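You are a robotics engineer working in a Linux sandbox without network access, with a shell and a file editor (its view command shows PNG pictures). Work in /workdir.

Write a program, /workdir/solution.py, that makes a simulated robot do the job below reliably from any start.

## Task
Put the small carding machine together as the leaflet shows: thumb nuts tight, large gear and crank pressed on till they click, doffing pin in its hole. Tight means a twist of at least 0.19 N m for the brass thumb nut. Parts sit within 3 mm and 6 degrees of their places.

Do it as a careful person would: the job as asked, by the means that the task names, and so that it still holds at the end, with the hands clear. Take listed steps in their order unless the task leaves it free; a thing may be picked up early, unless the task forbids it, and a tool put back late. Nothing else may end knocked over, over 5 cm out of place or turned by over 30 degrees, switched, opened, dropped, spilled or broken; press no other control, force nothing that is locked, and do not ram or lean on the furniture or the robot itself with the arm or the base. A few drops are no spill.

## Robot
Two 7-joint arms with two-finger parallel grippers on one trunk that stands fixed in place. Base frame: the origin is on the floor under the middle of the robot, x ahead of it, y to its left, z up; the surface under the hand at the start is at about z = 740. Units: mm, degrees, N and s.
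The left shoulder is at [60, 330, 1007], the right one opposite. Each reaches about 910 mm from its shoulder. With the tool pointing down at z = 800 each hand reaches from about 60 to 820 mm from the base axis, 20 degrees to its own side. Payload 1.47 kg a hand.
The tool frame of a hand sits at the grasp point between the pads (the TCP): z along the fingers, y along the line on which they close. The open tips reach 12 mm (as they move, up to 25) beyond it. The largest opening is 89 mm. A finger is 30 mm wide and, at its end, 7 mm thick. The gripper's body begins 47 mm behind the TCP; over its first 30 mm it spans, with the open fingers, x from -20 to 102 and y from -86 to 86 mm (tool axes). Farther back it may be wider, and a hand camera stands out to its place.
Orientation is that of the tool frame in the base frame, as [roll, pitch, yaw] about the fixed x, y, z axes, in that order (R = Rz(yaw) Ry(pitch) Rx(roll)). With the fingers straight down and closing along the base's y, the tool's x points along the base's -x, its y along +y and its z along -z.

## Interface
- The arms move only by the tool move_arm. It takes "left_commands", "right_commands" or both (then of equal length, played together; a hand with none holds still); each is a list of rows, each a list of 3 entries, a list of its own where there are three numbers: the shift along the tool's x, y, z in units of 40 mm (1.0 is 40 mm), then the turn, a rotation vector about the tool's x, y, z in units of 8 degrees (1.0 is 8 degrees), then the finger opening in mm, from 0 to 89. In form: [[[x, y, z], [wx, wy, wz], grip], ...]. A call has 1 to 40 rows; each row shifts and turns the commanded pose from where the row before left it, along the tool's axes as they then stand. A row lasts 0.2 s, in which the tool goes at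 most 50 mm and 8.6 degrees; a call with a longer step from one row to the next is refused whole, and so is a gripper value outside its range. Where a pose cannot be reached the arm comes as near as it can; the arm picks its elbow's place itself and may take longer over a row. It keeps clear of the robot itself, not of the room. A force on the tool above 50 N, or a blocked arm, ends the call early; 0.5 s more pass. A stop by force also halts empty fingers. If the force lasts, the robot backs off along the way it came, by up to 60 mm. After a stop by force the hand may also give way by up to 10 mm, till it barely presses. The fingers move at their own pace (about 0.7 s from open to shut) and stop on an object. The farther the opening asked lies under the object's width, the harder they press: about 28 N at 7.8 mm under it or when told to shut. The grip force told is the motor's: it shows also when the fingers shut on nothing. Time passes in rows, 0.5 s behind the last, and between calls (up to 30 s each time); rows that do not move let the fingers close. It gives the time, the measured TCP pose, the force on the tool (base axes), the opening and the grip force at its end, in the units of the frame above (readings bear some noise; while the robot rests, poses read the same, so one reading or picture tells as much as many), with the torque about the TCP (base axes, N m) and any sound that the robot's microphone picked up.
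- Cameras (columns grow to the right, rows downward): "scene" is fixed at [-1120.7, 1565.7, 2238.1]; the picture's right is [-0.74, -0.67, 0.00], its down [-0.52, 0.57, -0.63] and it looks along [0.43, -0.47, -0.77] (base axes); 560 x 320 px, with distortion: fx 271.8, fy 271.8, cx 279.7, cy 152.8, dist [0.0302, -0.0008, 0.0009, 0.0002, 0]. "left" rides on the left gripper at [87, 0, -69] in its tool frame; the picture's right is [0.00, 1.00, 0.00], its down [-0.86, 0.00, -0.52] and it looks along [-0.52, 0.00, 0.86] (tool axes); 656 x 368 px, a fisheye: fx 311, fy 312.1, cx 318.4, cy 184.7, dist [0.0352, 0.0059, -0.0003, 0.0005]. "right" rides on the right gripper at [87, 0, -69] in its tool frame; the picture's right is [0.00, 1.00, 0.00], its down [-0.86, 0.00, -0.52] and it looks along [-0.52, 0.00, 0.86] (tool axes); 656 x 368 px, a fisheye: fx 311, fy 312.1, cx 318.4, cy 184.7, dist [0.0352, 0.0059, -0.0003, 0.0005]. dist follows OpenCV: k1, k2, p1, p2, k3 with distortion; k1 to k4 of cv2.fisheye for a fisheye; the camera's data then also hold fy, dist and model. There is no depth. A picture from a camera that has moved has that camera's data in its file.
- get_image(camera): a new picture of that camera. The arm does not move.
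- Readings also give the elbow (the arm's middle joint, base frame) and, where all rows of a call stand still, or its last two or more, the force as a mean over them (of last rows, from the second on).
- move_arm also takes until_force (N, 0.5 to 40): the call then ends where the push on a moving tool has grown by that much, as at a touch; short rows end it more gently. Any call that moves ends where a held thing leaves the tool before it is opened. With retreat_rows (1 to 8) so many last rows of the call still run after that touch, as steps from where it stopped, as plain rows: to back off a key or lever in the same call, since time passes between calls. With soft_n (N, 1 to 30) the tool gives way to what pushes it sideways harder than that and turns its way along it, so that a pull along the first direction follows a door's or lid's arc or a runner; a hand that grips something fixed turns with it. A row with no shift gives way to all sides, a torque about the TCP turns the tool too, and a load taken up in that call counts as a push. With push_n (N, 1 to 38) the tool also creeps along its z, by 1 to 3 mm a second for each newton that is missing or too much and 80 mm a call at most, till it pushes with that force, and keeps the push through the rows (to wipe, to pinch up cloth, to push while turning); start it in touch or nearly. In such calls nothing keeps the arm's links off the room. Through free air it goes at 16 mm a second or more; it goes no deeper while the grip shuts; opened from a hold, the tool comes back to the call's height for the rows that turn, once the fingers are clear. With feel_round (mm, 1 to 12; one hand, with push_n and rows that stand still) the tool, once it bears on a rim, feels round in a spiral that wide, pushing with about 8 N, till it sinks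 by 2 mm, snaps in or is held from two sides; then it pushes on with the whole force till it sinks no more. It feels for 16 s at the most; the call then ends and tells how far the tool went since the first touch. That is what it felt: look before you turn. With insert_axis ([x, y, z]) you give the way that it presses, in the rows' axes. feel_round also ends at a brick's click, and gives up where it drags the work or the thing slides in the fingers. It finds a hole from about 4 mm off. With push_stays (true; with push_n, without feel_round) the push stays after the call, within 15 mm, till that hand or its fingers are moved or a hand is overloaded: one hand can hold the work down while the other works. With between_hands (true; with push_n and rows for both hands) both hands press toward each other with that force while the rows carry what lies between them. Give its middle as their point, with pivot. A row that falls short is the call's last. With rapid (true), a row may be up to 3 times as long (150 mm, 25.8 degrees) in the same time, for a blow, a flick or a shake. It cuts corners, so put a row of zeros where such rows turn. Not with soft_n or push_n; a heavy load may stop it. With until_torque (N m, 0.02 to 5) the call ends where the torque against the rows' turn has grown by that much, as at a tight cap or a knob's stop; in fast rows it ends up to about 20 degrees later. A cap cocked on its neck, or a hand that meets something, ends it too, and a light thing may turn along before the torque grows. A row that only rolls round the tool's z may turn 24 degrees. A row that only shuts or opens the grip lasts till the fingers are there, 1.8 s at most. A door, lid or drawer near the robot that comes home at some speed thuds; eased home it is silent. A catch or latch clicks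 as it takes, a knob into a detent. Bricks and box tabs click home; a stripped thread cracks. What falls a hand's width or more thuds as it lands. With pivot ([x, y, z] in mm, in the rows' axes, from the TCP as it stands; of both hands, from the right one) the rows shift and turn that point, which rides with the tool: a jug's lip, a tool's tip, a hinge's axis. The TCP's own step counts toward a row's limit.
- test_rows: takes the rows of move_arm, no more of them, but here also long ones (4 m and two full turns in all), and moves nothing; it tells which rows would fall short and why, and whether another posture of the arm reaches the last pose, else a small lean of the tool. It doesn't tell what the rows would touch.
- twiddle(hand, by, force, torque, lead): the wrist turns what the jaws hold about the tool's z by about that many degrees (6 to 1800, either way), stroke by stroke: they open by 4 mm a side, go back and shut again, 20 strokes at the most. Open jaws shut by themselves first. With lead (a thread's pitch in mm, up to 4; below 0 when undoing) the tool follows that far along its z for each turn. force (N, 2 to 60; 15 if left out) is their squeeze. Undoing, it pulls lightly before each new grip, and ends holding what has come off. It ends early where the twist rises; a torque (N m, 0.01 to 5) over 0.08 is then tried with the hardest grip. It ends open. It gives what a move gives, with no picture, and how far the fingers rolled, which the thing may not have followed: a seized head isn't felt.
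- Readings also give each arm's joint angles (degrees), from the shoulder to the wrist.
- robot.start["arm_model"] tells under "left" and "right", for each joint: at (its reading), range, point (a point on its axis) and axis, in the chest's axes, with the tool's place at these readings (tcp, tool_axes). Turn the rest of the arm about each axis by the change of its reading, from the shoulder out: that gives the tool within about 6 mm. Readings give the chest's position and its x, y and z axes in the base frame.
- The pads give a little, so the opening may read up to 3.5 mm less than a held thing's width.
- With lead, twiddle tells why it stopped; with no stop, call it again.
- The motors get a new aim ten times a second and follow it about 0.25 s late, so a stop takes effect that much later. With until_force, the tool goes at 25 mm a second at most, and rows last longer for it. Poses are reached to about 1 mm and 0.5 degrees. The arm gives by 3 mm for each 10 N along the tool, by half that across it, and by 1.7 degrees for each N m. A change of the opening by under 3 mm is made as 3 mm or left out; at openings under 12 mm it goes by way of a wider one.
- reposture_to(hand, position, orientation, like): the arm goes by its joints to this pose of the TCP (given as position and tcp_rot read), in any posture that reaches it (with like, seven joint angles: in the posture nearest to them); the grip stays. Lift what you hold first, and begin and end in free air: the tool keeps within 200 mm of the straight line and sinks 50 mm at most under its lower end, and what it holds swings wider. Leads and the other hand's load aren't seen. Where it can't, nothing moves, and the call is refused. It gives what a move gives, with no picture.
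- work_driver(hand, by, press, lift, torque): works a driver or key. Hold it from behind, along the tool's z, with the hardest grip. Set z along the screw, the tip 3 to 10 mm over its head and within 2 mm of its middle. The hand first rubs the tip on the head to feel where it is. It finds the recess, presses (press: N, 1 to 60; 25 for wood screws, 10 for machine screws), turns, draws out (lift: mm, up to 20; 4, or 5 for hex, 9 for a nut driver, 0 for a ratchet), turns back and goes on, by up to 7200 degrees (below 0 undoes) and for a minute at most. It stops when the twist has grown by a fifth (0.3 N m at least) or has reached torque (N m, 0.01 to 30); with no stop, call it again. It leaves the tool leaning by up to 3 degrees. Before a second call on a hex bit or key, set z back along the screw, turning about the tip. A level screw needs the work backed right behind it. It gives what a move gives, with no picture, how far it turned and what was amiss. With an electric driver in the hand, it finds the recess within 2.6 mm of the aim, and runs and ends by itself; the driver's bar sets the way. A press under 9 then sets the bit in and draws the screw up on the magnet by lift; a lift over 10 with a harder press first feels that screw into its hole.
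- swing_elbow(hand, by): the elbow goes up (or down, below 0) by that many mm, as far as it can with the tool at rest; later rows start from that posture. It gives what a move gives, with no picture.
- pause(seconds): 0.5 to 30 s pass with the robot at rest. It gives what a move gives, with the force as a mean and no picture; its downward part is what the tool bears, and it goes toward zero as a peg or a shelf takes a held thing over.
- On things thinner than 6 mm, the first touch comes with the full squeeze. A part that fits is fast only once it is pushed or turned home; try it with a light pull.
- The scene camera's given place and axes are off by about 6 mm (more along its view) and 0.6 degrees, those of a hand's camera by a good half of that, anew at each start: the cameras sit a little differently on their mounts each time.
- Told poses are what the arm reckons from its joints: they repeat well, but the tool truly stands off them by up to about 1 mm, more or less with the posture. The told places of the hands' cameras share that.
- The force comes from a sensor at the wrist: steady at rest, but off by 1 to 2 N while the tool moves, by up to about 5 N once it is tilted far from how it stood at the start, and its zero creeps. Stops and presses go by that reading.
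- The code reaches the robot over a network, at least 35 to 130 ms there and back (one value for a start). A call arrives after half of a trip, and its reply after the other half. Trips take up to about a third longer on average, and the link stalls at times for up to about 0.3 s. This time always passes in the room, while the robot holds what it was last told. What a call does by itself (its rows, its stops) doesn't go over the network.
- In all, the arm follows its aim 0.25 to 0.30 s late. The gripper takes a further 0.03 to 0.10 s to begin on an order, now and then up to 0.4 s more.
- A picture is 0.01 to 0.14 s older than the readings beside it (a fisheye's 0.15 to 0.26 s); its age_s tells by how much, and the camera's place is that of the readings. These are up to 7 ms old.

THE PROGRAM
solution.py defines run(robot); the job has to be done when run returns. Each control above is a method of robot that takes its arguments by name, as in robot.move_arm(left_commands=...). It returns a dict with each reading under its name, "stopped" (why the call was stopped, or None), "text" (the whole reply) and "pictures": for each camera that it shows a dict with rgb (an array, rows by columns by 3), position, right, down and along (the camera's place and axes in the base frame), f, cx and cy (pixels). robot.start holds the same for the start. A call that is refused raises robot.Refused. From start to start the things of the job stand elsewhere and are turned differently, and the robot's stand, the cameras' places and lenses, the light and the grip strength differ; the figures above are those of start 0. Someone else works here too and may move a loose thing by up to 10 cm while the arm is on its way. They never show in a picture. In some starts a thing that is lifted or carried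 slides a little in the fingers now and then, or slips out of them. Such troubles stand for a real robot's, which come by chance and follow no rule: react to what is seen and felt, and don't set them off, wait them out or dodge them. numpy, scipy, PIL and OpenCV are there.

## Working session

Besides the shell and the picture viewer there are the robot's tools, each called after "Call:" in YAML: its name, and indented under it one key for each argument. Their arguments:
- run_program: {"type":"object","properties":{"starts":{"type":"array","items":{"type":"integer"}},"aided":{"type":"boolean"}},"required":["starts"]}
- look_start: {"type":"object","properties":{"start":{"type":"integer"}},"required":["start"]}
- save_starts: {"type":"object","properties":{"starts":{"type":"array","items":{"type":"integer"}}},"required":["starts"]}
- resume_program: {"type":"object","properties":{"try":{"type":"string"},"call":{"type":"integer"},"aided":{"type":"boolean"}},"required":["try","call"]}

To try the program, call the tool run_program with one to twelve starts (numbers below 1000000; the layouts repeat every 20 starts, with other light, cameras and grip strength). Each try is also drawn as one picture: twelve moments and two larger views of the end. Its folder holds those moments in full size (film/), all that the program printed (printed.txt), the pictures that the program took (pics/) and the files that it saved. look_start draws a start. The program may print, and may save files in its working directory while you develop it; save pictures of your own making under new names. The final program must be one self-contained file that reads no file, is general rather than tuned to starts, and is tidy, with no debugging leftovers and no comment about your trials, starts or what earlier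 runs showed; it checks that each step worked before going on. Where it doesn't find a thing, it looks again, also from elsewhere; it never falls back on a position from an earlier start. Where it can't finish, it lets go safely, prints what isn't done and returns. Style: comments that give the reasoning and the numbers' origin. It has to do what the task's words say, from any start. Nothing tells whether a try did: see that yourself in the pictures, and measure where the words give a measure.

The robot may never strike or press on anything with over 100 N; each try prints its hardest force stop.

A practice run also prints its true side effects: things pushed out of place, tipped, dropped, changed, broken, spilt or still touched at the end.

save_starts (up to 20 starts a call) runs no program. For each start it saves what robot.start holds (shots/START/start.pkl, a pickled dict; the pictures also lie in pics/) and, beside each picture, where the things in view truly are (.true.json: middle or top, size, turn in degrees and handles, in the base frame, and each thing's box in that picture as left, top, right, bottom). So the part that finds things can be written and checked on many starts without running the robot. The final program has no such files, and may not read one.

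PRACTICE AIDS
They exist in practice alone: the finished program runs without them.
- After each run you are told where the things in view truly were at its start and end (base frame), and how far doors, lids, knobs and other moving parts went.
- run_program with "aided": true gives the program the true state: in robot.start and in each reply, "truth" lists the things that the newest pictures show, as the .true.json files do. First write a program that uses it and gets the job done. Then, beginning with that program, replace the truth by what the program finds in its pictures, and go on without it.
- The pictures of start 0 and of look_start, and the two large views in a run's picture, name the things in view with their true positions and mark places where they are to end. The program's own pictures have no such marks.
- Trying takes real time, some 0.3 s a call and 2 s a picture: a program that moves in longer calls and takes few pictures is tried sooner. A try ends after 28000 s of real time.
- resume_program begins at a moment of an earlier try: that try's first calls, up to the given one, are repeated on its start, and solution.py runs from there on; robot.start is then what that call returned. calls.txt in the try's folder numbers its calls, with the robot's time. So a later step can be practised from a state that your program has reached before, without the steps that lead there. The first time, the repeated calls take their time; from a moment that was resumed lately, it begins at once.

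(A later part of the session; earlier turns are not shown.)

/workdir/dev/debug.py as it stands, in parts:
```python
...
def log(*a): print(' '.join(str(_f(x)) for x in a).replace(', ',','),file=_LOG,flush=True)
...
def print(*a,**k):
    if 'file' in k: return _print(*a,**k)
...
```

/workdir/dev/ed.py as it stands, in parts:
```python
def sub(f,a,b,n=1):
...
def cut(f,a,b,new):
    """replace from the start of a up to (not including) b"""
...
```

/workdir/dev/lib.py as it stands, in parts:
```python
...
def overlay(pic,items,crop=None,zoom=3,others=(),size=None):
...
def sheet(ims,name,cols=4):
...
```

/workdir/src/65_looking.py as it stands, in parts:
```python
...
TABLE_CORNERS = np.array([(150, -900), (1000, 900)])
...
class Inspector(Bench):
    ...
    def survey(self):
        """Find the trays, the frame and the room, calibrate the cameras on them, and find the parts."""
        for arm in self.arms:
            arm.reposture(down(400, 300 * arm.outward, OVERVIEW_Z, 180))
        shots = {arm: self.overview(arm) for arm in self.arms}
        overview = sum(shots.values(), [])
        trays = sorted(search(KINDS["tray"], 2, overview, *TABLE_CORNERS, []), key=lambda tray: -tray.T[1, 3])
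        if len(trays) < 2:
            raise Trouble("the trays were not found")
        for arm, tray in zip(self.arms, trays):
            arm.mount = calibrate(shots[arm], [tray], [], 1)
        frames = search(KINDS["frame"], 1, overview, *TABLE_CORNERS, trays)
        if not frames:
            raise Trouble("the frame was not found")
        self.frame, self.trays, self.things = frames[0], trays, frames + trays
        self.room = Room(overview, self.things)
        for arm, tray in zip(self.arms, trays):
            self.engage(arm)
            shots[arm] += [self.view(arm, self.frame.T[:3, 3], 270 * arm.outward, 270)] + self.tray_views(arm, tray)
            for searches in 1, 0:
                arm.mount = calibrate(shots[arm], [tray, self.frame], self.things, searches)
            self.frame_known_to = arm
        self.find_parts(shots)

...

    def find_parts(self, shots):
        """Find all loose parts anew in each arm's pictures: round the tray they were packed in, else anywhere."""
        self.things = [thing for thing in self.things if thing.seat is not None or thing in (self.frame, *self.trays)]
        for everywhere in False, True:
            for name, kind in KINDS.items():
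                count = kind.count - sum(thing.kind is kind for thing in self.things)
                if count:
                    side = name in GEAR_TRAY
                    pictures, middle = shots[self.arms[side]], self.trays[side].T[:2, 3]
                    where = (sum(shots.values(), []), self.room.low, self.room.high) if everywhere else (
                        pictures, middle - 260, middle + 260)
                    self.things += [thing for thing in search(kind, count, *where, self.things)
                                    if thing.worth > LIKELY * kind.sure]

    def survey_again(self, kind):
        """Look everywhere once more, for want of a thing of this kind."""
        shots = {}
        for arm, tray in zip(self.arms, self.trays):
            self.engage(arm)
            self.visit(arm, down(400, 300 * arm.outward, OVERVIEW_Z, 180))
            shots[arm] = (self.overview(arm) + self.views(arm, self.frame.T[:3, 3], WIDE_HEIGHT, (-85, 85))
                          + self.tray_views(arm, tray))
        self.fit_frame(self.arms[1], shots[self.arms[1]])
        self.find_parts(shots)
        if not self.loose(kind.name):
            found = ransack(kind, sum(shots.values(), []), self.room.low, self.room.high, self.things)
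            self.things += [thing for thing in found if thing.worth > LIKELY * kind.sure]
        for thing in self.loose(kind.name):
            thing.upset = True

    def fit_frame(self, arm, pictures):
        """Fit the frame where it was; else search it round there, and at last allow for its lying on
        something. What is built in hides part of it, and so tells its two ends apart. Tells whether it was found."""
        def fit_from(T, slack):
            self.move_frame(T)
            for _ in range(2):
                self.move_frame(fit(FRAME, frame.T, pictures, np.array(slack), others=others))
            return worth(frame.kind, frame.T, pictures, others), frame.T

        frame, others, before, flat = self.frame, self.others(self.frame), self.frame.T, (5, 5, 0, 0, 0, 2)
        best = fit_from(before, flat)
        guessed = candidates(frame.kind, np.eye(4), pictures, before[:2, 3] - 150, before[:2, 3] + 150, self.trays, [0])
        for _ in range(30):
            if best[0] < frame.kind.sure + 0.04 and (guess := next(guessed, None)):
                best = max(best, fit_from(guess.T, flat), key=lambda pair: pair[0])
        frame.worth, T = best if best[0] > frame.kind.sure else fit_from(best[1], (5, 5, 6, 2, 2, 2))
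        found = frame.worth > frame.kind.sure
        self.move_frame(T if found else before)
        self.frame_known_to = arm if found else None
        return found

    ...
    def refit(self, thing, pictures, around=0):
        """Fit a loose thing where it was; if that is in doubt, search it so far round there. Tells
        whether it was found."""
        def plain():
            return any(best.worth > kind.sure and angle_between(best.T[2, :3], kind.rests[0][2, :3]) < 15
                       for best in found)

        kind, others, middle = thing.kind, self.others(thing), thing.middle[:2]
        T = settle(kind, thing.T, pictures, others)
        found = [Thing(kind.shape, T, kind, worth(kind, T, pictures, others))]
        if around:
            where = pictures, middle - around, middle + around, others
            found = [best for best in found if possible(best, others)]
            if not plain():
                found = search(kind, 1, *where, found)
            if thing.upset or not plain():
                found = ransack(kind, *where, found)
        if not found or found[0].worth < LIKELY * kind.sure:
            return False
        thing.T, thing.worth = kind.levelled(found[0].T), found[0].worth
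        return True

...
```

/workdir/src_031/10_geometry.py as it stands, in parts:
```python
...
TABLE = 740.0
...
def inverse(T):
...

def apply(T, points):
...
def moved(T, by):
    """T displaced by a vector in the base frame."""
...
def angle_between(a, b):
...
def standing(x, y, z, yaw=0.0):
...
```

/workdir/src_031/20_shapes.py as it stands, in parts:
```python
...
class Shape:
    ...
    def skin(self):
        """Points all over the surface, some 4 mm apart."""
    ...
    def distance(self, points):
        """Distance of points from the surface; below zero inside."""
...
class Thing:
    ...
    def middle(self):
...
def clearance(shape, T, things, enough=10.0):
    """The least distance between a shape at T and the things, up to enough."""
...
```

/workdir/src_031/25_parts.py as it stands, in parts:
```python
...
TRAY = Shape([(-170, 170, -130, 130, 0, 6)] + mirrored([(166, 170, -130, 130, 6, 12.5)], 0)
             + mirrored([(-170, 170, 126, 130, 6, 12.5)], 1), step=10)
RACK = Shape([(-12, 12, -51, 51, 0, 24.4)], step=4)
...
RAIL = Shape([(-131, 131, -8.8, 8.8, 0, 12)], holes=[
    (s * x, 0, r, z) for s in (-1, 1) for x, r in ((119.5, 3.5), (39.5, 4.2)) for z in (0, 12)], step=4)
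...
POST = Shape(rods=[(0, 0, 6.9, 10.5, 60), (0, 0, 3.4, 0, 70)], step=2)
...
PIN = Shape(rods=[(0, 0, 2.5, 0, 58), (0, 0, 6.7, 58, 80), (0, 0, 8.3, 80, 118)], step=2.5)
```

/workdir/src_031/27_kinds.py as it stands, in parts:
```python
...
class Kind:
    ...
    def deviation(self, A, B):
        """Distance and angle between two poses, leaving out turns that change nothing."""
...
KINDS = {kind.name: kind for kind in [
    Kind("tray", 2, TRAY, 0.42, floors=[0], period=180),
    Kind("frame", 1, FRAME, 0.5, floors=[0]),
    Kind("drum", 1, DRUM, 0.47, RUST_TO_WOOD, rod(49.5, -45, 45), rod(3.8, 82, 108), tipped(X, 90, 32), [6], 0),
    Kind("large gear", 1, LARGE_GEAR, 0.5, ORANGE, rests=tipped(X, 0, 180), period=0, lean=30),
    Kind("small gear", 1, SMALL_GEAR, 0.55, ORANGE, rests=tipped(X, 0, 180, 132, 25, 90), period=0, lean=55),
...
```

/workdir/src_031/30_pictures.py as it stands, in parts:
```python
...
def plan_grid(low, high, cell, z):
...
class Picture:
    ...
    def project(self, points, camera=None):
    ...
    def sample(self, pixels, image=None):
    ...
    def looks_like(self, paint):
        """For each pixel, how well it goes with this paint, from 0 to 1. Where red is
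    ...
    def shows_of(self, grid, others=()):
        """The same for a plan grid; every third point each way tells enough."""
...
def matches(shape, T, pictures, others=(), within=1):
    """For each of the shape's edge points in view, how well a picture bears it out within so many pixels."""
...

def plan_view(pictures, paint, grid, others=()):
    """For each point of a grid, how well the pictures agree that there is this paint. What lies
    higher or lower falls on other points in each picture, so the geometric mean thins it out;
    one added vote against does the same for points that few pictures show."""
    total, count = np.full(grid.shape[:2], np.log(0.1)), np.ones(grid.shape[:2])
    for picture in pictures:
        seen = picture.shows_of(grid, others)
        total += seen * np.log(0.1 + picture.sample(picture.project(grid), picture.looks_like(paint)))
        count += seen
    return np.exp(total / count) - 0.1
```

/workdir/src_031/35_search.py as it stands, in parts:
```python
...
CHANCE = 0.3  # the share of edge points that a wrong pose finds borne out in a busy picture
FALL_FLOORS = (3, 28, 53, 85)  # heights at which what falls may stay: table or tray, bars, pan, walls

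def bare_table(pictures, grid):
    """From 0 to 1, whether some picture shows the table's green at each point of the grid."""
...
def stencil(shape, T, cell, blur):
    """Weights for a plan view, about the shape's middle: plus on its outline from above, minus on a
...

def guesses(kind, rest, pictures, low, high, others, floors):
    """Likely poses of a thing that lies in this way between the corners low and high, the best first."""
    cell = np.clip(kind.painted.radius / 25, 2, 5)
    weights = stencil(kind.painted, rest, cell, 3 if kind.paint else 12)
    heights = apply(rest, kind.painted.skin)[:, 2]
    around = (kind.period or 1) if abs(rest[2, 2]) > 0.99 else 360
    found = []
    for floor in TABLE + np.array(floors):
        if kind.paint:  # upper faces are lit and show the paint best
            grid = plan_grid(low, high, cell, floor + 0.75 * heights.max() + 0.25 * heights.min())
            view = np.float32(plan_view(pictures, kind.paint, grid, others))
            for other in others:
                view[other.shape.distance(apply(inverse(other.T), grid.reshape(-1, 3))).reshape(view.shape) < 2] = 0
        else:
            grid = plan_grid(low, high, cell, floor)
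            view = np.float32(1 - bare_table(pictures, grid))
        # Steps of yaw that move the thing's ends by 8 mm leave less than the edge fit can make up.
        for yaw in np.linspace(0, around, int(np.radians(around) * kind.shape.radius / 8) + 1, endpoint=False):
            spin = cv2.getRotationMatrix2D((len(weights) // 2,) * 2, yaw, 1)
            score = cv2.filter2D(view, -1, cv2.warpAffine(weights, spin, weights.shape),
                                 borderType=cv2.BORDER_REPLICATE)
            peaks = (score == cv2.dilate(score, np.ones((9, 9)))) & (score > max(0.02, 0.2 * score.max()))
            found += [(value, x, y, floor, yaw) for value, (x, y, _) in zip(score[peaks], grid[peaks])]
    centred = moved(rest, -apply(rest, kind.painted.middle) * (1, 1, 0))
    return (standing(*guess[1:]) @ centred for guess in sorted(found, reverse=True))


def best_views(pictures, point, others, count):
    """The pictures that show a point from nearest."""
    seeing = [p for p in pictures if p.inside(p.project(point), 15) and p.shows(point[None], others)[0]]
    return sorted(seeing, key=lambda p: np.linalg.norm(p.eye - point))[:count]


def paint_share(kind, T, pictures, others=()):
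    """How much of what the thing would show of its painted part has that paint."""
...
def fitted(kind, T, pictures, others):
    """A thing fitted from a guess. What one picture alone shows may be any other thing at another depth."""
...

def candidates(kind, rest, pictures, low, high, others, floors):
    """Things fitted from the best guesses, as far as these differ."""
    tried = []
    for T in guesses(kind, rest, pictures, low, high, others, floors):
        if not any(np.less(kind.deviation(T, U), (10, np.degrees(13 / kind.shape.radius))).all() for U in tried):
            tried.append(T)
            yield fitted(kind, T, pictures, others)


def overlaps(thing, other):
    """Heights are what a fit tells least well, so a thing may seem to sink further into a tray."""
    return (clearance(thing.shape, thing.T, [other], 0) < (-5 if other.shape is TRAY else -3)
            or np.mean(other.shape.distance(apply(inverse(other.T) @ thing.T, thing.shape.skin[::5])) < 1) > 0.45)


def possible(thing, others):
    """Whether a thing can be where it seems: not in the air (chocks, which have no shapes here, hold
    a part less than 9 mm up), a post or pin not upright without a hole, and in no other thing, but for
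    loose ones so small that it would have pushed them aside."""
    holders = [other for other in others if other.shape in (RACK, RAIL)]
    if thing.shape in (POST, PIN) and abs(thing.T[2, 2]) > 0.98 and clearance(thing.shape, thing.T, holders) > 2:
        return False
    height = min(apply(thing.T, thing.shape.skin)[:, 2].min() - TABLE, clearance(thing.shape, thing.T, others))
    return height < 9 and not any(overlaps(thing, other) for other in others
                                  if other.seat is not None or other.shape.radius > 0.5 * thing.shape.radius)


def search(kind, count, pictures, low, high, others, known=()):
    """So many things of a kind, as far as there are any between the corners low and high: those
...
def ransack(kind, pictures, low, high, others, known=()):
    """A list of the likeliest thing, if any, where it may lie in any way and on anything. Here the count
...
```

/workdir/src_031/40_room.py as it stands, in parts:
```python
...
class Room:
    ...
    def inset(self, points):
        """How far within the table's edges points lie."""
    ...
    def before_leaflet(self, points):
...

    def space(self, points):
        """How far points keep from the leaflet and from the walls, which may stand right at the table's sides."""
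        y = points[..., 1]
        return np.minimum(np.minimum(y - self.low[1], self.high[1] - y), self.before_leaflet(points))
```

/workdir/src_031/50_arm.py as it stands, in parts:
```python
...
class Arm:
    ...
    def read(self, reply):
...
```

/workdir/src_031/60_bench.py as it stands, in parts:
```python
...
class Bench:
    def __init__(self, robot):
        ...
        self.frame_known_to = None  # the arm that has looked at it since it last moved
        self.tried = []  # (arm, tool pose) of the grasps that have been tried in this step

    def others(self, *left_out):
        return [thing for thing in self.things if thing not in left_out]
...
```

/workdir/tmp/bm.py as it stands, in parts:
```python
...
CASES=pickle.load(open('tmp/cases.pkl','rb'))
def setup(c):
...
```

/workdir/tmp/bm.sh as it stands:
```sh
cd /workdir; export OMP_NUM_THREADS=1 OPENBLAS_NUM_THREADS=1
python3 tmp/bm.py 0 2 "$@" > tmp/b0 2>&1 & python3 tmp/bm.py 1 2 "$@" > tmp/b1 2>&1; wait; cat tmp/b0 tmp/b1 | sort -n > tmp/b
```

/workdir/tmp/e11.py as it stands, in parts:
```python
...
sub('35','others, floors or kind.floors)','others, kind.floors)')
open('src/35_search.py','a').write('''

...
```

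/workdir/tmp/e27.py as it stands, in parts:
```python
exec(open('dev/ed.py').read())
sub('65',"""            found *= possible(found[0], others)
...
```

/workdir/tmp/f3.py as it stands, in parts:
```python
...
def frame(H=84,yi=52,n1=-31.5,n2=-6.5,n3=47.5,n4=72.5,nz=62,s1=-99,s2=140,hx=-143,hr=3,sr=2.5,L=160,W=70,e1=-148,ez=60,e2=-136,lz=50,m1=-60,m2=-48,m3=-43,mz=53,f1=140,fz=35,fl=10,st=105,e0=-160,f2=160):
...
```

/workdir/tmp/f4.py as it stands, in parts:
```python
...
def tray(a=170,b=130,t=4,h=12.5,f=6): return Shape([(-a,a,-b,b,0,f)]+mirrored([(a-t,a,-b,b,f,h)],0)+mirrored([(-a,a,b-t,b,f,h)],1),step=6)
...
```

```bash
cd /workdir && cat > tmp/e28.py <<'E'
exec(open('dev/ed.py').read())
s=open('src/35_search.py').read()
i=s.index('def guesses('); j=s.index('def best_views(')
s=s[:i]+s[j:]
i=s.index('def candidates('); j=s.index('def overlaps(')
s=s[:i]+s[j:]
i=s.index('def possible(')
s=s[:i]+'''class Search:
    """A search for things of a kind between the corners low and high, among the others. The floor has the
    rails' colour and the leaflet that of pan and brush, so once the room is known it keeps to the open table.
    Phantoms are earlier finds that a closer look or the fingers did not bear out."""

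    def __init__(self, kind, pictures, low, high, others, room=None, phantoms=()):
        self.kind, self.pictures, self.low, self.high = kind, pictures, low, high
        self.others, self.room, self.phantoms = others, room, phantoms

    def plan_at(self, z, cell):
        """A grid at this height, and how much each of its points looks like part of such a thing."""
        grid = plan_grid(self.low, self.high, cell, z)
        if not self.kind.paint:
            return grid, np.float32(1 - bare_table(self.pictures, grid))
        view = np.float32(plan_view(self.pictures, self.kind.paint, grid, self.others))
        for other in self.others:
            view[other.shape.distance(apply(inverse(other.T), grid.reshape(-1, 3))).reshape(view.shape) < 2] = 0
        return grid, view * self.room.is_open(grid)

    def guesses(self, rest, floors):
        """Likely poses of a thing that lies in this way at one of these heights, the best first."""
        kind, found = self.kind, []
        cell = np.clip(kind.painted.radius / 25, 2, 5)
        weights = stencil(kind.painted, rest, cell, 3 if kind.paint else 12)
        heights = apply(rest, kind.painted.skin)[:, 2] * bool(kind.paint)
        around = (kind.period or 1) if abs(rest[2, 2]) > 0.99 else 360
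        for floor in TABLE + np.array(floors):
            # Upper faces are lit and show the paint best.
            grid, view = self.plan_at(floor + 0.75 * heights.max() + 0.25 * heights.min(), cell)
            # Steps of yaw that move the thing's ends by 8 mm leave less than the edge fit can make up.
            for yaw in np.linspace(0, around, int(np.radians(around) * kind.shape.radius / 8) + 1, endpoint=False):
                spin = cv2.getRotationMatrix2D((len(weights) // 2,) * 2, yaw, 1)
                score = cv2.filter2D(view, -1, cv2.warpAffine(weights, spin, weights.shape),
                                     borderType=cv2.BORDER_REPLICATE)
                peaks = (score == cv2.dilate(score, np.ones((9, 9)))) & (score > max(0.02, 0.2 * score.max()))
                found += [(value, x, y, floor, yaw) for value, (x, y, _) in zip(score[peaks], grid[peaks])]
        centred = moved(rest, -apply(rest, kind.painted.middle) * (1, 1, 0))
        return (standing(*guess[1:]) @ centred for guess in sorted(found, reverse=True))

    def candidates(self, rest, floors):
        """Things fitted from the best guesses, as far as these differ."""
        kind, tried = self.kind, []
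        for T in self.guesses(rest, floors):
            if not any(np.less(kind.deviation(T, U), (10, np.degrees(13 / kind.shape.radius))).all() for U in tried):
                tried.append(T)
                yield fitted(kind, T, self.pictures, self.others)

    def possible(self, thing):
        """Whether a thing can be where it seems: not in the air (chocks, which have no shapes here, hold
        a part less than 9 mm up), and in no other thing, but for loose ones so small that it would have pushed
        them aside. A post or pin that stands upright without a hole has to show very plainly."""
        if self.room and not self.room.is_open(thing.middle) or any(
                np.less(self.kind.deviation(thing.T, phantom.T), (12, 30)).all()
                for phantom in self.phantoms if phantom.kind is self.kind):
            return False
        if thing.shape in (POST, PIN) and abs(thing.T[2, 2]) > 0.98 and thing.worth < self.kind.sure and clearance(
                thing.shape, thing.T, [other for other in self.others if other.shape in (RACK, RAIL)]) > 2:
            return False
        height = apply(thing.T, thing.shape.skin)[:, 2].min() - TABLE
        return min(height, clearance(thing.shape, thing.T, self.others)) < 9 and not any(
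            overlaps(thing, other) for other in self.others
            if other.seat is not None or other.shape.radius > 0.5 * thing.shape.radius)

    def usual(self, count, known=()):
        """So many things in their usual rests, as far as there are any: those that the pictures bear out
        best and that don't lie in each other. The known ones compete too."""
        def preference(thing):
            # A plain underside matches the outline as well as the top does, so it has to win clearly.
            return thing.worth * (1.15 if angle_between(thing.T[2, :3], kind.rests[0][2, :3]) < 60 else 1)

        kind, pool, found = self.kind, list(known), list(known)
        for rest in kind.rests:
            for tries, new in enumerate(itertools.islice(self.candidates(rest, kind.floors), 28 + 4 * count)):
                if self.possible(new):
                    pool.append(new)
                found = []
                for thing in sorted(pool, key=preference, reverse=True):
                    if len(found) < count and all(np.linalg.norm((thing.middle - other.middle)[:2]) > 12
                                                  and not overlaps(thing, other) for other in found):
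                        found.append(thing)
                if tries > 2 + count and len(found) == count and all(thing.worth > kind.sure for thing in found):
                    return found
        return found

    def fallen(self, known=()):
        """A list of the likeliest thing, if any, where it may lie in any way and on anything. Here the count
        of edge points that are borne out beyond chance decides, as a pose with few edges in view easily gets
        a good share. The guesses are rough, so the best fits are improved on."""
        @functools.cache
        def evidence(thing):
            views = best_views(self.pictures, thing.middle, (), 4)
            return ((matches(thing.shape, thing.T, views, self.others) - CHANCE).sum()
                    * (0.5 + paint_share(self.kind, thing.T, views, self.others)))

        pool = [thing for rest in self.kind.attitudes
                for thing in itertools.islice(self.candidates(rest, FALL_FLOORS), 6)]
        for _ in range(3):
            pool += [fitted(self.kind, thing.T, self.pictures, self.others)
                     for thing in sorted(pool, key=evidence)[-10:]]
        return sorted(filter(self.possible, [*known, *pool]), key=evidence)[-1:]
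'''
s=s.replace('FALL_FLOORS = (3, 28, 53, 85)  # heights at which what falls may stay: table or tray, bars, pan, walls',
 'FALL_FLOORS = (3, 28, 53, 82, 100, 125)  # where what falls may stay: table or tray, bars, pan, walls, rails, drum')
open('src/35_search.py','w').write(s)
sub('40','''    def space(self, points):''','''    def is_open(self, points):
        """Whether points lie over the table and before the leaflet, whose foot is known to some 20 mm."""
        return (self.inset(points) > 0) & (self.before_leaflet(points) > -25)

    def space(self, points):''')
sub('65','''sorted(search(KINDS["tray"], 2, overview, *TABLE_CORNERS, []), key=lambda tray: -tray.T[1, 3])''','''sorted(Search(KINDS["tray"], overview, *TABLE_CORNERS, []).usual(2), key=lambda tray: -tray.T[1, 3])''')
sub('65','''search(KINDS["frame"], 1, overview, *TABLE_CORNERS, trays)''','''Search(KINDS["frame"], overview, *TABLE_CORNERS, trays).usual(1)''')
sub('65','''    def find_parts(self, shots):''','''    def search(self, kind, pictures, low, high, thing=None):
        return Search(kind, pictures, low, high, self.others(thing), self.room, self.phantoms)

    def find_parts(self, shots):''')
sub('65','''                    self.things += [thing for thing in search(kind, count, *where, self.things)
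''','''                    self.things += [thing for thing in self.search(kind, *where).usual(count)
''')
sub('65','''ransack(kind, sum(shots.values(), []), self.room.low, self.room.high, self.things)''','''self.search(kind, sum(shots.values(), []), self.room.low, self.room.high).fallen()''')
sub('65','''        guessed = candidates(frame.kind, np.eye(4), pictures, before[:2, 3] - 150, before[:2, 3] + 150, self.trays, [0])
''','''        search = Search(frame.kind, pictures, before[:2, 3] - 150, before[:2, 3] + 150, self.trays)
        guessed = search.candidates(np.eye(4), [0])
''')
cut('65','''            where = pictures, middle - around''','''        if not found or found[0].worth''','''            search = self.search(kind, pictures, middle - around, middle + around, thing)
            found = list(filter(search.possible, found))
            if not plain():
                found = search.usual(1, found)
            if thing.upset or not plain():
                found = search.fallen(found)
''')
sub('60','''        self.tried = []  # (arm, tool pose) of the grasps that have been tried in this step
''','''        self.tried = []  # (arm, tool pose) of the grasps that have been tried in this step
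        self.phantoms = []  # things that were seen in this step, but proved not to be there
''')
E
python3 tmp/e28.py; python3 - <<'E'
import re
s=open('/workdir/tmp/bm.py').read()
E
(bash tmp/bm.sh 7 20 21 23 27 30 33 55 56 62 1 31 47; cut -c1-190 tmp/b)
```

```text
1 300 rail OK  e 0 w 0.59 19s [522. 377. 759.] [([522.0, 377.0, 759.0], 0, 42)]
7 300 brush BAD e 193 w 0.49 42s [736. 175. 766.] [([544.0, 195.0, 772.0], 169, 21)]
20 303 post OK  e 1 w 0.51 5s [483. 164. 774.] [([483.0, 164.0, 775.0], 0, 17)]
21 303 brush BAD e 115 w 0.52 45s [663.  -7. 769.] [([629.0, 102.0, 774.0], 91, 132)]
23 304 block BAD e 82 w 0.40 51s [477. 143. 768.] [([548.0, 104.0, 781.0], 0, 104), ([469.0, 227.0, 757.0], 0, 243)]
27 304 rail BAD e 15 w 0.56 30s [559.  -2. 842.] [([544.0, -1.0, 841.0], 5, 3)]
30 306 rail --  e 120 w 0.50 16s  [([505.0, 119.0, 746.0], 0, 120)]
31 306 rail OK  e 1 w 0.57 22s [579. 379. 758.] [([580.0, 379.0, 758.0], 3, 43), ([505.0, 119.0, 746.0], 0, 228)]
33 307 rail --  e 130 w 0.50 23s  [([481.0, 88.0, 849.0], 23, 79)]
47 314 brush OK  e 2 w 0.62 41s [568. 333. 759.] [([567.0, 332.0, 760.0], 0, 47)]
55 316 post BAD e 338 w 0.42 7s [551. -41. 860.] [([549.0, 280.0, 753.0], 90, 194)]
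56 316 pin BAD e 8 w 0.44 11s [626.  98. 753.] [([629.0, 93.0, 747.0], 86, 60)]
62 319 rail BAD e 8 w 0.61 17s [453. 490. 759.] [([445.0, 488.0, 759.0], 0, 120)]
```

```bash
cd /workdir && cat > tmp/cd.py <<'E'
import sys; A=sys.argv[1:]; sys.argv=sys.argv[:1]
exec(open('tmp/bm.py').read())
np.set_printoptions(precision=2,suppress=True,linewidth=200)
ims=[]
for k in map(int,A):
    job,thing,P,tr=setup(CASES[k]); c=np.array(tr[0]['centre']); m=thing.middle[:2]; kind=thing.kind
    print(k,job.room.low,job.room.high,'foot',np.interp([c[1],175,-7],job.room.ys,job.room.foot))
    S=job.search(kind,P,m-170,m+170,thing)
    def ev(t):
        views=best_views(P,t.middle,(),4); return (matches(t.shape,t.T,views,S.others)-CHANCE).sum(),paint_share(kind,t.T,views,S.others)
    pool=[(n,i,t) for n,rest in enumerate(kind.attitudes) for i,t in enumerate(itertools.islice(S.candidates(rest,FALL_FLOORS),6))]
    print(len(kind.attitudes),'attitudes')
    E={id(t):ev(t) for _,_,t in pool}
    pool.sort(key=lambda x:-E[id(x[2])][0]*(0.5+E[id(x[2])][1]))
    for r,(n,i,t) in enumerate(pool):
        e=np.linalg.norm(t.middle-c)
        if r<6 or e<15: print(r,n,i,t.middle.round(),t.T[2,:3],f'e {e:.0f} w {t.worth:.2f} ev {E[id(t)][0]:.0f} paint {E[id(t)][1]:.2f}',S.possible(t))
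    near=min(pool,key=lambda x:np.linalg.norm(x[2].middle-c))[2]
    for p in P: ims.append(overlay(p,[(kind.shape,pool[0][2].T),(kind.shape,near.T)],crop=(0,0,656,368),zoom=0.66,others=S.others))
sheet(ims,'tmp/a.png',3)
E
python3 tmp/cd.py 7 21 33 27 | cut -c1-150
```

```text
7 [ 275. -625.] [1095.  630.] foot [750. 750. 745.]
50 attitudes
0 42 4 [734. 177. 767.] [ 0.78  0.03 -0.62] e 191 w 0.50 ev 169 paint 0.72 True
1 1 5 [706. 166. 802.] [-0.85  0.03  0.53] e 167 w 0.47 ev 175 paint 0.59 False
2 19 5 [717. 124. 783.] [ 0.85 -0.    0.53] e 187 w 0.46 ev 158 paint 0.64 False
3 19 1 [717. 178. 784.] [ 0.85 -0.    0.53] e 175 w 0.45 ev 147 paint 0.64 False
4 34 2 [717. 182. 809.] [ 0.85  0.04 -0.53] e 177 w 0.48 ev 141 paint 0.64 False
5 18 0 [715. 165. 787.] [0.82 0.21 0.53] e 174 w 0.43 ev 141 paint 0.62 False
21 [ 225. -625.] [1050.  630.] foot [705. 720. 680.]
50 attitudes
0 18 1 [649. -22. 783.] [0.83 0.05 0.55] e 126 w 0.45 ev 134 paint 0.65 False
1 7 1 [664.  -9. 771.] [0.05 0.74 0.67] e 116 w 0.49 ev 108 paint 0.88 True
2 48 5 [672. -53. 759.] [ 0.52  0.01 -0.85] e 161 w 0.42 ev 121 paint 0.68 True
3 20 1 [649. -25. 782.] [ 0.8  -0.23  0.55] e 129 w 0.41 ev 115 paint 0.65 False
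4 38 0 [658.  -3. 798.] [-0.07  0.74 -0.67] e 112 w 0.44 ev 95 paint 0.76 True
5 5 4 [666.   6. 785.] [0.55 0.   0.84] e 104 w 0.46 ev 110 paint 0.57 False
12 1 1 [634. 100. 773.] [-0.97  0.25 -0.02] e 6 w 0.41 ev 89 paint 0.63 True
13 27 5 [635. 100. 783.] [ 0.92 -0.38 -0.02] e 11 w 0.41 ev 89 paint 0.63 True
64 1 2 [637.  99. 777.] [-0.99  0.09 -0.04] e 9 w 0.30 ev 30 paint 0.58 False
33 [ 280. -625.] [1090.  630.] foot [765. 790. 740.]
26 attitudes
0 1 0 [ 372. -151.  837.] [-0.02  0.62  0.79] e 263 w 0.34 ev 73 paint 0.65 False
1 6 1 [ 372. -157.  834.] [-0.    0.79  0.62] e 269 w 0.30 ev 55 paint 0.63 False
2 6 2 [ 397. -155.  857.] [0.   0.67 0.75] e 257 w 0.30 ev 110 paint 0.06 False
3 14 3 [ 372. -163.  834.] [-0.    0.79  0.62] e 274 w 0.28 ev 52 paint 0.59 False
4 0 2 [ 409. -156.  866.] [-0.02 -0.65  0.76] e 255 w 0.30 ev 74 paint 0.10 False
5 14 1 [ 426. -141.  877.] [-0.01  0.78  0.62] e 237 w 0.26 ev 45 paint 0.49 False
12 2 4 [485.  94. 848.] [0.04 0.84 0.54] e 7 w 0.30 ev 31 paint 0.63 False
16 6 5 [488.  94. 853.] [0.03 0.81 0.58] e 10 w 0.27 ev 23 paint 0.53 False
23 6 4 [489.  96. 846.] [-0.09  0.57  0.81] e 12 w 0.25 ev 12 paint 0.55 False
27 [ 330. -770.] [1145.  485.] foot [ 810. 2000.  810.]
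26 attitudes
0 0 0 [545.  -2. 841.] [-0.08  0.01  1.  ] e 1 w 0.70 ev 366 paint 0.72 False
1 1 4 [544.  -3. 844.] [-0.06  0.1   0.99] e 4 w 0.43 ev 136 paint 0.76 False
2 14 5 [598.  -4. 845.] [0.08 0.93 0.36] e 54 w 0.43 ev 129 paint 0.78 True
3 1 1 [534.   4. 831.] [0.07 0.32 0.94] e 15 w 0.43 ev 133 paint 0.69 False
4 0 5 [537.  -2. 843.] [ 0.03 -0.02  1.  ] e 7 w 0.40 ev 112 paint 0.74 False
5 0 1 [540.   1. 834.] [0.08 0.04 1.  ] e 8 w 0.39 ev 124 paint 0.62 False
10 5 5 [540.  -0. 835.] [ 0.12 -0.01  0.99] e 7 w 0.36 ev 100 paint 0.61 False
11 2 0 [549.  -5. 848.] [0.   0.96 0.29] e 9 w 0.39 ev 83 paint 0.83 False
13 0 4 [540.   0. 844.] [-0.09 -0.03  1.  ] e 6 w 0.37 ev 75 paint 0.82 False
18 1 5 [554.  -1. 844.] [-0.    0.33  0.94] e 10 w 0.35 ev 58 paint 0.77 False
19 6 4 [547.  -5. 844.] [-0.01  0.22  0.98] e 6 w 0.31 ev 37 paint 0.76 False
21 6 1 [553.  -1. 841.] [0.09 0.24 0.97] e 9 w 0.30 ev 30 paint 0.75 False
27 6 5 [543.  -1. 840.] [0.09 0.27 0.96] e 1 w 0.29 ev 25 paint 0.70 False
141 21 0 [541.  -6. 831.] [ 0.28 -0.91  0.31] e 12 w 0.19 ev -32 paint 0.58 False
153 2 3 [539.  -4. 853.] [-0.09  0.94  0.32] e 14 w 0.19 ev -53 paint 0.73 False
154 4 1 [541.   4. 838.] [ 0.32 -0.29  0.9 ] e 6 w 0.15 ev -67 paint 0.62 False
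```

View /workdir/tmp/a.png

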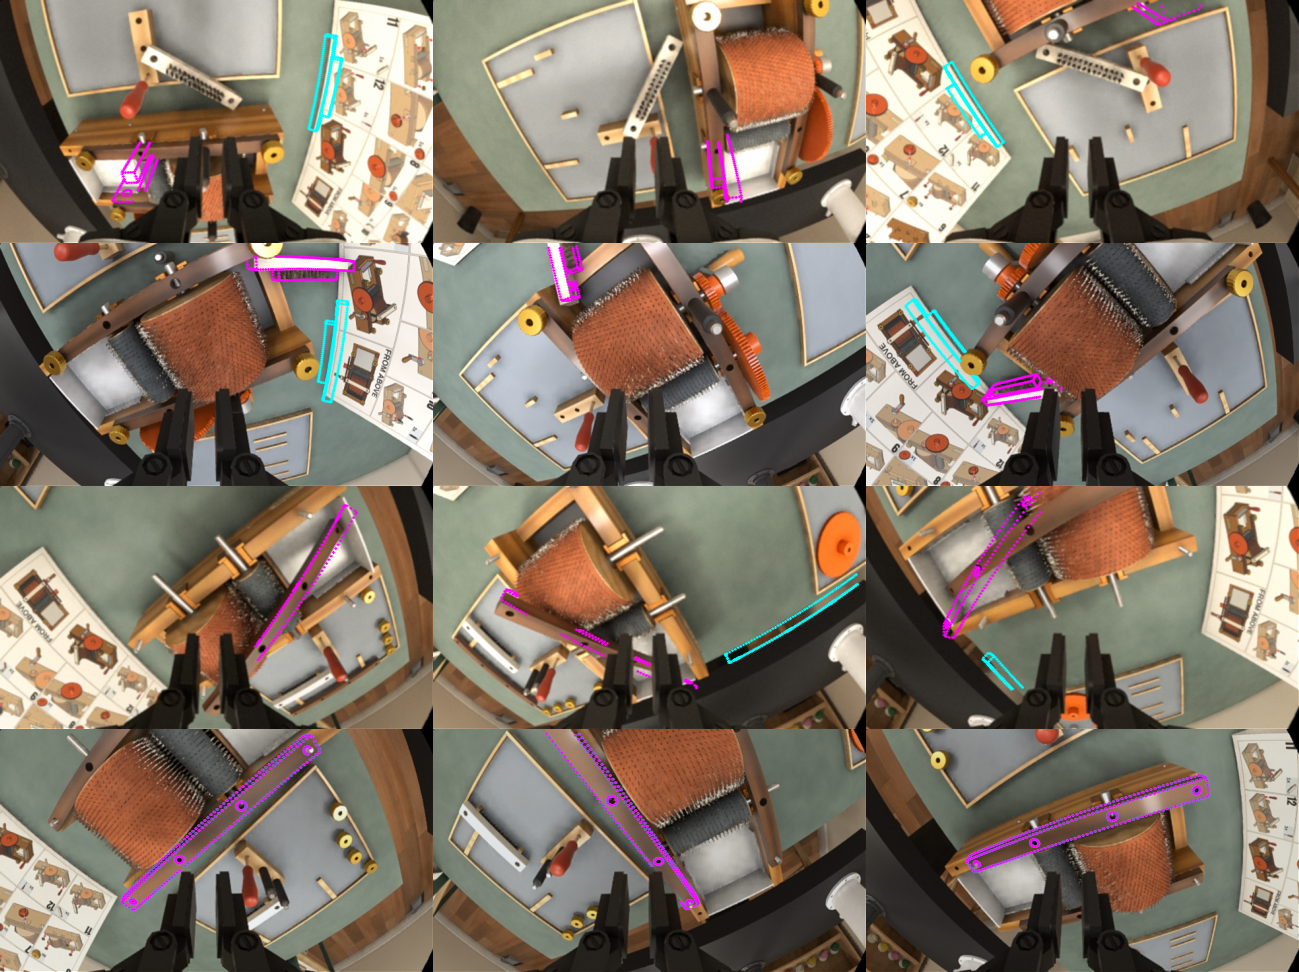

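```bash
cd /workdir && cat src/20_shapes.py
```

```text
# ----------------------------------------------------------------------------
# Shapes: unions of boxes and of rods along z. They give the edges that are
# matched in pictures, tell what hides what, and keep the hands off things.
# ----------------------------------------------------------------------------

class Shape:
    def __init__(self, boxes=(), rods=(), holes=(), lines=(), step=2.5, teeth=0):
        """boxes: (x0, x1, y0, y1, z0, z1); rods: (x, y, radius, z0, z1); holes: (x, y, radius, z) of
        their mouths; lines: bare edges, as boxes with one length; step: between the points on edges;
        teeth: how far wires stand out of the first rod, which take room but make no edges."""
        self.boxes = np.sort(np.array(boxes, float).reshape(-1, 3, 2), axis=2)
        self.rods = np.array(rods, float).reshape(-1, 5)
        self.holes = np.array(holes, float).reshape(-1, 4)
        self.lines = np.sort(np.array(lines, float).reshape(-1, 3, 2), axis=2)
        self.step, self.teeth = step, teeth
        around = [[(x - r, x + r), (y - r, y + r), (z0, z1)] for x, y, r, z0, z1 in self.rods]
        self.bounds = np.concatenate([self.boxes, self.lines, np.array(around).reshape(-1, 3, 2)])
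        self.low, self.high = self.bounds[..., 0].min(0), self.bounds[..., 1].max(0)
        self.middle = (self.low + self.high) / 2
        self.radius = np.linalg.norm(self.high - self.low) / 2
        self.corners = np.array([c for bound in self.bounds for c in itertools.product(*bound)])

    def _along(self, a, b):
        n = max(2, int(np.linalg.norm(np.subtract(b, a)) / self.step + 0.37))
        return np.asarray(a, float) + (np.arange(n)[:, None] + 0.5) / n * np.subtract(b, a)

    def _ring(self, x, y, r, z):
        n = max(12, int(2 * np.pi * r / self.step))
        t = np.arange(n) * 2 * np.pi / n
        out = np.stack([np.cos(t), np.sin(t), 0 * t], 1)
        return out * r + (x, y, z), out

    def edges(self):
        found = []

        def add_if_creased(points, u, v):
            # At a crease, one or three of the four quadrants round the edge are solid.
            solid = sum(self.distance(points + 0.2 * (i * u + j * v)) < 0 for i in (-1, 1) for j in (-1, 1))
            found.append(np.hstack([points, np.cross(u, v) + 0 * points])[solid % 2 == 1])

        for box in self.boxes:
            for k in range(3):
                u, v = (k + 1) % 3, (k + 2) % 3
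                for at_u, at_v in itertools.product(box[u], box[v]):
                    ends = np.zeros((2, 3))
                    ends[:, k], ends[:, u], ends[:, v] = box[k], at_u, at_v
                    add_if_creased(self._along(*ends), np.eye(3)[u], np.eye(3)[v])
        for x, y, r, z0, z1 in self.rods:
            for z in (z0, z1):
                add_if_creased(*self._ring(x, y, r, z), Z)
        for hole in self.holes:
            points, out = self._ring(*hole)
            found.append(np.hstack([points, np.cross(Z, out)]))
        for a, b in self.lines.transpose(0, 2, 1):
            points = self._along(a, b)
            found.append(np.hstack([points, unit(b - a) + 0 * points]))
        return np.concatenate(found)

    def skin(self):
        """Points all over the surface, some 4 mm apart."""
        def spread(a, b):
            return np.linspace(a, b, int((b - a) / 4 + 0.37) + 2)
        points = [np.stack(np.meshgrid(*[spread(*side) for side in box]), -1).reshape(-1, 3) for box in self.boxes]
        for x, y, r, z0, z1 in self.rods + np.outer(np.arange(len(self.rods)) == 0, (0, 0, self.teeth, 0, 0)):
            for z in spread(z0, z1):
                for radius in (spread(0, r) if z in (z0, z1) else [r]):
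                    t = np.linspace(0, 2 * np.pi, int(radius * np.pi / 2) + 7)[1:]
                    points.append(np.stack([x + radius * np.cos(t), y + radius * np.sin(t), z + 0 * t], 1))
        points = np.concatenate(points)
        return points[self.distance(points) > -0.1]

    def distance(self, points):
        """Distance of points from the surface; below zero inside."""
        p = np.ascontiguousarray(np.transpose(points))
        beyond = [np.maximum(box[:, :1] - p, p - box[:, 1:]) for box in self.boxes]
        beyond += [np.array([np.hypot(p[0] - x, p[1] - y) - r, np.maximum(z0 - p[2], p[2] - z1)])
                   for x, y, r, z0, z1 in self.rods]
        return np.min([np.sqrt((np.maximum(d, 0) ** 2).sum(0)) + np.minimum(d.max(0), 0) for d in beyond], 0)

    def hides(self, points, eye, grow=-0.15):
        """Which points lie behind this shape (grown by so much), as seen from eye."""
        hidden = np.zeros(len(points), bool)
        p = np.ascontiguousarray(points.T)
        d = eye[:, None] - p
        d[np.abs(d) < 1e-9] = 1e-9
        for box in self.boxes:
            a, b = (box[:, :1] - grow - p) / d, (box[:, 1:] + grow - p) / d
            hidden |= np.maximum(np.minimum(a, b).max(0), 0) < np.minimum(np.maximum(a, b).min(0), 1)
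        flat = d[0] ** 2 + d[1] ** 2
        for x, y, r, z0, z1 in self.rods:
            u, v = p[0] - x, p[1] - y
            mid = -(u * d[0] + v * d[1]) / flat
            half = np.sqrt(np.maximum(mid ** 2 - (u ** 2 + v ** 2 - (r + grow) ** 2) / flat, 0))
            a, b = (z0 - grow - p[2]) / d[2], (z1 + grow - p[2]) / d[2]
            hidden |= (np.maximum(np.maximum(np.minimum(a, b), mid - half), 0)
                       < np.minimum(np.minimum(np.maximum(a, b), mid + half), 1))
        return hidden

    def outline(self, eye):
        """Rows of (point, direction) along all edges and all rods' sides, as seen from eye."""
        found = [self.edges]
        for x, y, r, z0, z1 in self.rods:
            far = np.hypot(eye[0] - x, eye[1] - y)
            if far > 1.5 * r:
                toward = np.array([eye[0] - x, eye[1] - y, 0]) / far
                for side in (-1, 1):
                    out = toward * r / far + side * np.cross(Z, toward) * np.sqrt(1 - (r / far) ** 2)
                    points = self._along((x, y, z0), (x, y, z1)) + r * out
                    found.append(np.hstack([points, Z + 0 * points]))
        return np.concatenate(found)


def mirrored(boxes, axis):
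    """The boxes and their mirror images along one axis."""
    sign = np.ones(6)
    sign[2 * axis:2 * axis + 2] = -1
    return [*boxes, *(np.array(box) * sign for box in boxes)]


def finger_tip(width):
    """How far the tips reach beyond the TCP. They swing on links 55 mm long, which gives the
    12 mm at the full opening and the 25 mm at most that the robot's data name."""
    return np.sqrt(55 ** 2 - (width / 2 - 9) ** 2) - 30


@functools.cache
def hand_shape(width, whole=True):
    """The hand in the tool frame at a given opening, measured with the other hand's camera.
    Unless whole, only what its own camera can see: fingers, links (as steps) and palm."""
    tip, inner = finger_tip(width), width / 2
    finger = [(-15, 15, inner, inner + 7, tip - 44, tip), (-10, 10, inner, inner + 14, tip - 44, tip - 8),
              (-16, 16, inner, inner + 16, -50, tip - 42)]
    joint, knuckle = np.array([inner + 16, tip - 42]), np.array([55 + 0.36 * width, -35 - 0.38 * width])
    for k in (1, 2, 3):
        out, back = joint + (knuckle - joint) * (k / 3, (k - 0.8) / 3)
        finger.append((-12, 12, inner, out, -80, back))
    body = [(-22, 22, -52, 52, -80, -47)]
    if whole:
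        body += [(-37, 37, -52, 52, -160, -70), (72, 112, -18, 18, -105, -66), (37, 90, -8, 8, -135, -90),
                 (-60, -30, -20, 20, -130, -78), (-50, 50, -50, 50, -290, -160)]
    return Shape(mirrored(finger, 1) + body)


@functools.cache
def fingertips(width):
    """Points on the edges of the fingers' ends, which can reach in between the points of a skin."""
    tips = Shape(mirrored([(-15, 15, width / 2, width / 2 + 7, finger_tip(width) - 12, finger_tip(width))], 1),
                 step=1.5)
    return np.r_[tips.edges[:, :3], tips.corners]


# The wide open fingers' outline as their own camera sees it, in the tool frame. Its points are set
# close, so that it outweighs the far things in a calibration.
FINGERS = Shape(lines=mirrored([(15.3, 15.3, 52.2, 52.2, -4, 8), (15.3, 15.3, 47.4, 51.2, 9.9, 9.9),
                                (-12, 12, 44.9, 44.9, 10.5, 10.5), (-14.9, -14.9, 44.9, 44.9, -14, 7)], 1), step=0.15)


class Thing:
    def __init__(self, shape, T, kind=None, worth=0.0):
        self.shape, self.T, self.kind = shape, T, kind
        self.worth = worth  # how well the pictures bore it out
        self.seat = None  # its pose in the frame, once it is built in
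        self.upset = False  # whether it may lie in another way than it was packed
        self.fast = False  # whether it is tightened or clicked home, as far as it needs that

    @property
    def middle(self):
        return apply(self.T, self.shape.middle)

    @property
    def top(self):
        return apply(self.T, self.shape.skin)[:, 2].max()


def clearance(shape, T, things, enough=10.0):
    """The least distance between a shape at T and the things, up to enough."""
    least, back = enough, inverse(T)
    for thing in things:
        if shape.distance(apply(back, [thing.middle]))[0] < thing.shape.radius + least:
            points = apply(back @ thing.T, thing.shape.skin).T.copy()
            for bounds in np.stack([shape.low, shape.high], 1)[None], shape.bounds:
                low, high = bounds[..., :1] - max(least, 0), bounds[..., 1:] + max(least, 0)
                points = points[:, ((points > low) & (points < high)).all(1).any(0)]
            if points.size:
                least = min(least, shape.distance(points.T).min())
    return least
```

```bash
cd /workdir && cat > tmp/e29.py <<'E'
exec(open('dev/ed.py').read())
cut('30','def plan_view(',None,'')
s=open('src/30_pictures.py').read().rstrip('\n')+'\n\n\n'; open('src/30_pictures.py','w').write(s)
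cut('35','    def plan_at(','    def guesses(','''    def plan_view(self, grid):
        """For each point of a grid, how well the pictures agree that there is the kind's paint. What lies
        higher or lower falls on other points in each picture, so the geometric mean thins it out;
        one added vote against does the same for points that few pictures show. The floor has the rails'
        colour and the leaflet that of pan and brush, so what is seen against them has no vote."""
        total, count = np.full(grid.shape[:2], np.log(0.1)), np.ones(grid.shape[:2])
        for picture in self.pictures:
            pixels = picture.project(grid)
            behind = grid + (grid - picture.eye) * (grid[0, 0, 2] - TABLE) / max(picture.eye[2] - grid[0, 0, 2], 1)
            seen = picture.shows_of(grid, self.others) * self.room.is_open(behind)
            total += seen * np.log(0.1 + picture.sample(pixels, picture.looks_like(self.kind.paint)))
            count += seen
        view = np.exp(total / count) - 0.1
        for other in self.others:
            view[other.shape.distance(apply(inverse(other.T), grid.reshape(-1, 3))).reshape(view.shape) < 2] = 0
        return view

''')
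sub('35','''            grid, view = self.plan_at(floor + 0.75 * heights.max() + 0.25 * heights.min(), cell)
''','''            grid = plan_grid(self.low, self.high, cell, floor + 0.75 * heights.max() + 0.25 * heights.min())
            view = np.float32(self.plan_view(grid) if kind.paint else 1 - bare_table(self.pictures, grid))
''')
sub('35','''among the others. The floor has the
    rails' colour and the leaflet that of pan and brush, so once the room is known it keeps to the open table.
    Phantoms are earlier finds that a closer look or the fingers did not bear out."""''','''among the others. Phantoms
    are earlier finds that a closer look or the fingers did not bear out."""''')
cut('35','def overlaps(','class Search','''def overlaps(thing, other):
    """Heights are what a fit tells least well, so a thing may seem to sink further into a tray. A stud, a
    shaft or a post may be in one of its holes."""
    if np.linalg.norm(thing.middle - other.middle) > thing.shape.radius + other.shape.radius:
        return False
    points = apply(inverse(thing.T) @ other.T, other.shape.skin)
    points = points[((points > thing.shape.low) & (points < thing.shape.high)).all(1)]
    for x, y, radius, _ in thing.shape.holes:
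        points = points[np.hypot(points[:, 0] - x, points[:, 1] - y) > radius + 1.5]
    return (thing.shape.distance(points).min(initial=0) < (-5 if other.shape is TRAY else -3)
            or np.mean(other.shape.distance(apply(inverse(other.T) @ thing.T, thing.shape.skin[::5])) < 1) > 0.45)


''')
cut('40','    def is_open(','    def space(','''    def is_open(self, points):
        """Whether points lie over the table and before the leaflet."""
        return (self.inset(points) > 0) & (self.before_leaflet(points) > 0)

''')
E
python3 tmp/e29.py; python3 tmp/cd.py 7 21 33 27 | cut -c1-150 | awk '$1<14 || /foot/'
```

```text
7 [ 275. -625.] [1095.  630.] foot [750. 750. 745.]
0 45 5 [758. 237. 858.] [-0.   -0.66 -0.75] e 234 w 0.48 ev 113 paint 0.91 False
1 1 4 [731. 159. 786.] [-0.86  0.   -0.52] e 191 w 0.41 ev 90 paint 0.70 False
2 2 3 [535. 202. 773.] [ 0.05  0.19 -0.98] e 12 w 0.27 ev 131 paint 0.17 True
3 2 1 [650. 260. 753.] [-0.08  0.02 -1.  ] e 126 w 0.28 ev 87 paint 0.27 False
4 20 0 [394. 108. 797.] [ 0.9  -0.31  0.29] e 176 w 0.47 ev 62 paint 0.48 False
5 21 3 [412. 109. 801.] [ 0.77 -0.56  0.31] e 160 w 0.41 ev 57 paint 0.52 False
21 [ 225. -625.] [1050.  630.] foot [705. 720. 680.]
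0 8 1 [668.  12. 878.] [0.13 0.62 0.77] e 144 w 0.50 ev 154 paint 0.80 False
1 45 0 [687.   8. 879.] [ 0.12 -0.62 -0.77] e 153 w 0.51 ev 119 paint 0.85 False
2 39 1 [685.   8. 864.] [-0.11  0.62 -0.77] e 142 w 0.49 ev 108 paint 0.94 False
3 27 1 [617. 105. 779.] [ 0.95 -0.32  0.  ] e 13 w 0.45 ev 96 paint 0.66 True
4 7 3 [661.  17. 885.] [0.14 0.62 0.77] e 144 w 0.39 ev 87 paint 0.76 False
5 27 2 [590. 113. 789.] [ 0.95 -0.32  0.02] e 43 w 0.41 ev 98 paint 0.58 False
12 6 1 [638. 108. 769.] [ 0.12 -0.31  0.94] e 12 w 0.39 ev 89 paint 0.44 True
13 43 5 [637.  95. 769.] [ 0.6  -0.31 -0.74] e 11 w 0.34 ev 85 paint 0.48 False
33 [ 280. -625.] [1090.  630.] foot [765. 790. 740.]
0 22 5 [527.  94. 868.] [ 0.38  0.89 -0.25] e 50 w 0.33 ev 39 paint 0.75 False
1 14 4 [490. 105. 835.] [0.05 0.84 0.54] e 24 w 0.34 ev 40 paint 0.67 False
2 6 4 [495. 116. 830.] [0.03 0.81 0.59] e 37 w 0.33 ev 43 paint 0.57 False
3 14 0 [501.  80. 878.] [-0.01  0.84  0.54] e 35 w 0.30 ev 41 paint 0.61 False
4 15 4 [519. 125. 823.] [0.29 0.8  0.53] e 59 w 0.32 ev 34 paint 0.81 False
5 1 2 [521.  98. 869.] [-0.04  0.54  0.84] e 46 w 0.30 ev 34 paint 0.62 False
6 14 2 [490.  94. 851.] [0.06 0.84 0.53] e 11 w 0.30 ev 33 paint 0.60 False
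7 2 2 [485.  94. 848.] [0.04 0.84 0.54] e 7 w 0.30 ev 31 paint 0.63 False
11 6 0 [488.  94. 853.] [0.03 0.81 0.58] e 10 w 0.27 ev 23 paint 0.53 False
27 [ 330. -770.] [1145.  485.] foot [ 810. 2000.  810.]
0 0 0 [545.  -2. 841.] [-0.08  0.01  1.  ] e 1 w 0.70 ev 366 paint 0.72 True
1 0 4 [493.   1. 837.] [ 0.08 -0.01  1.  ] e 52 w 0.50 ev 195 paint 0.72 False
2 1 2 [544.  -3. 844.] [-0.06  0.1   0.99] e 4 w 0.43 ev 136 paint 0.76 False
3 14 5 [598.  -4. 845.] [0.08 0.93 0.36] e 54 w 0.43 ev 129 paint 0.78 True
4 1 1 [534.   4. 831.] [0.07 0.32 0.94] e 15 w 0.43 ev 133 paint 0.69 False
5 0 3 [537.  -2. 843.] [ 0.03 -0.02  1.  ] e 7 w 0.40 ev 112 paint 0.74 False
6 0 1 [540.   1. 834.] [0.08 0.04 1.  ] e 8 w 0.39 ev 124 paint 0.62 False
9 5 5 [540.  -0. 835.] [ 0.12 -0.01  0.99] e 7 w 0.36 ev 100 paint 0.61 False
10 2 0 [549.  -5. 848.] [0.   0.96 0.29] e 9 w 0.39 ev 83 paint 0.83 False
12 0 2 [540.   0. 844.] [-0.09 -0.03  1.  ] e 6 w 0.37 ev 75 paint 0.82 False
```

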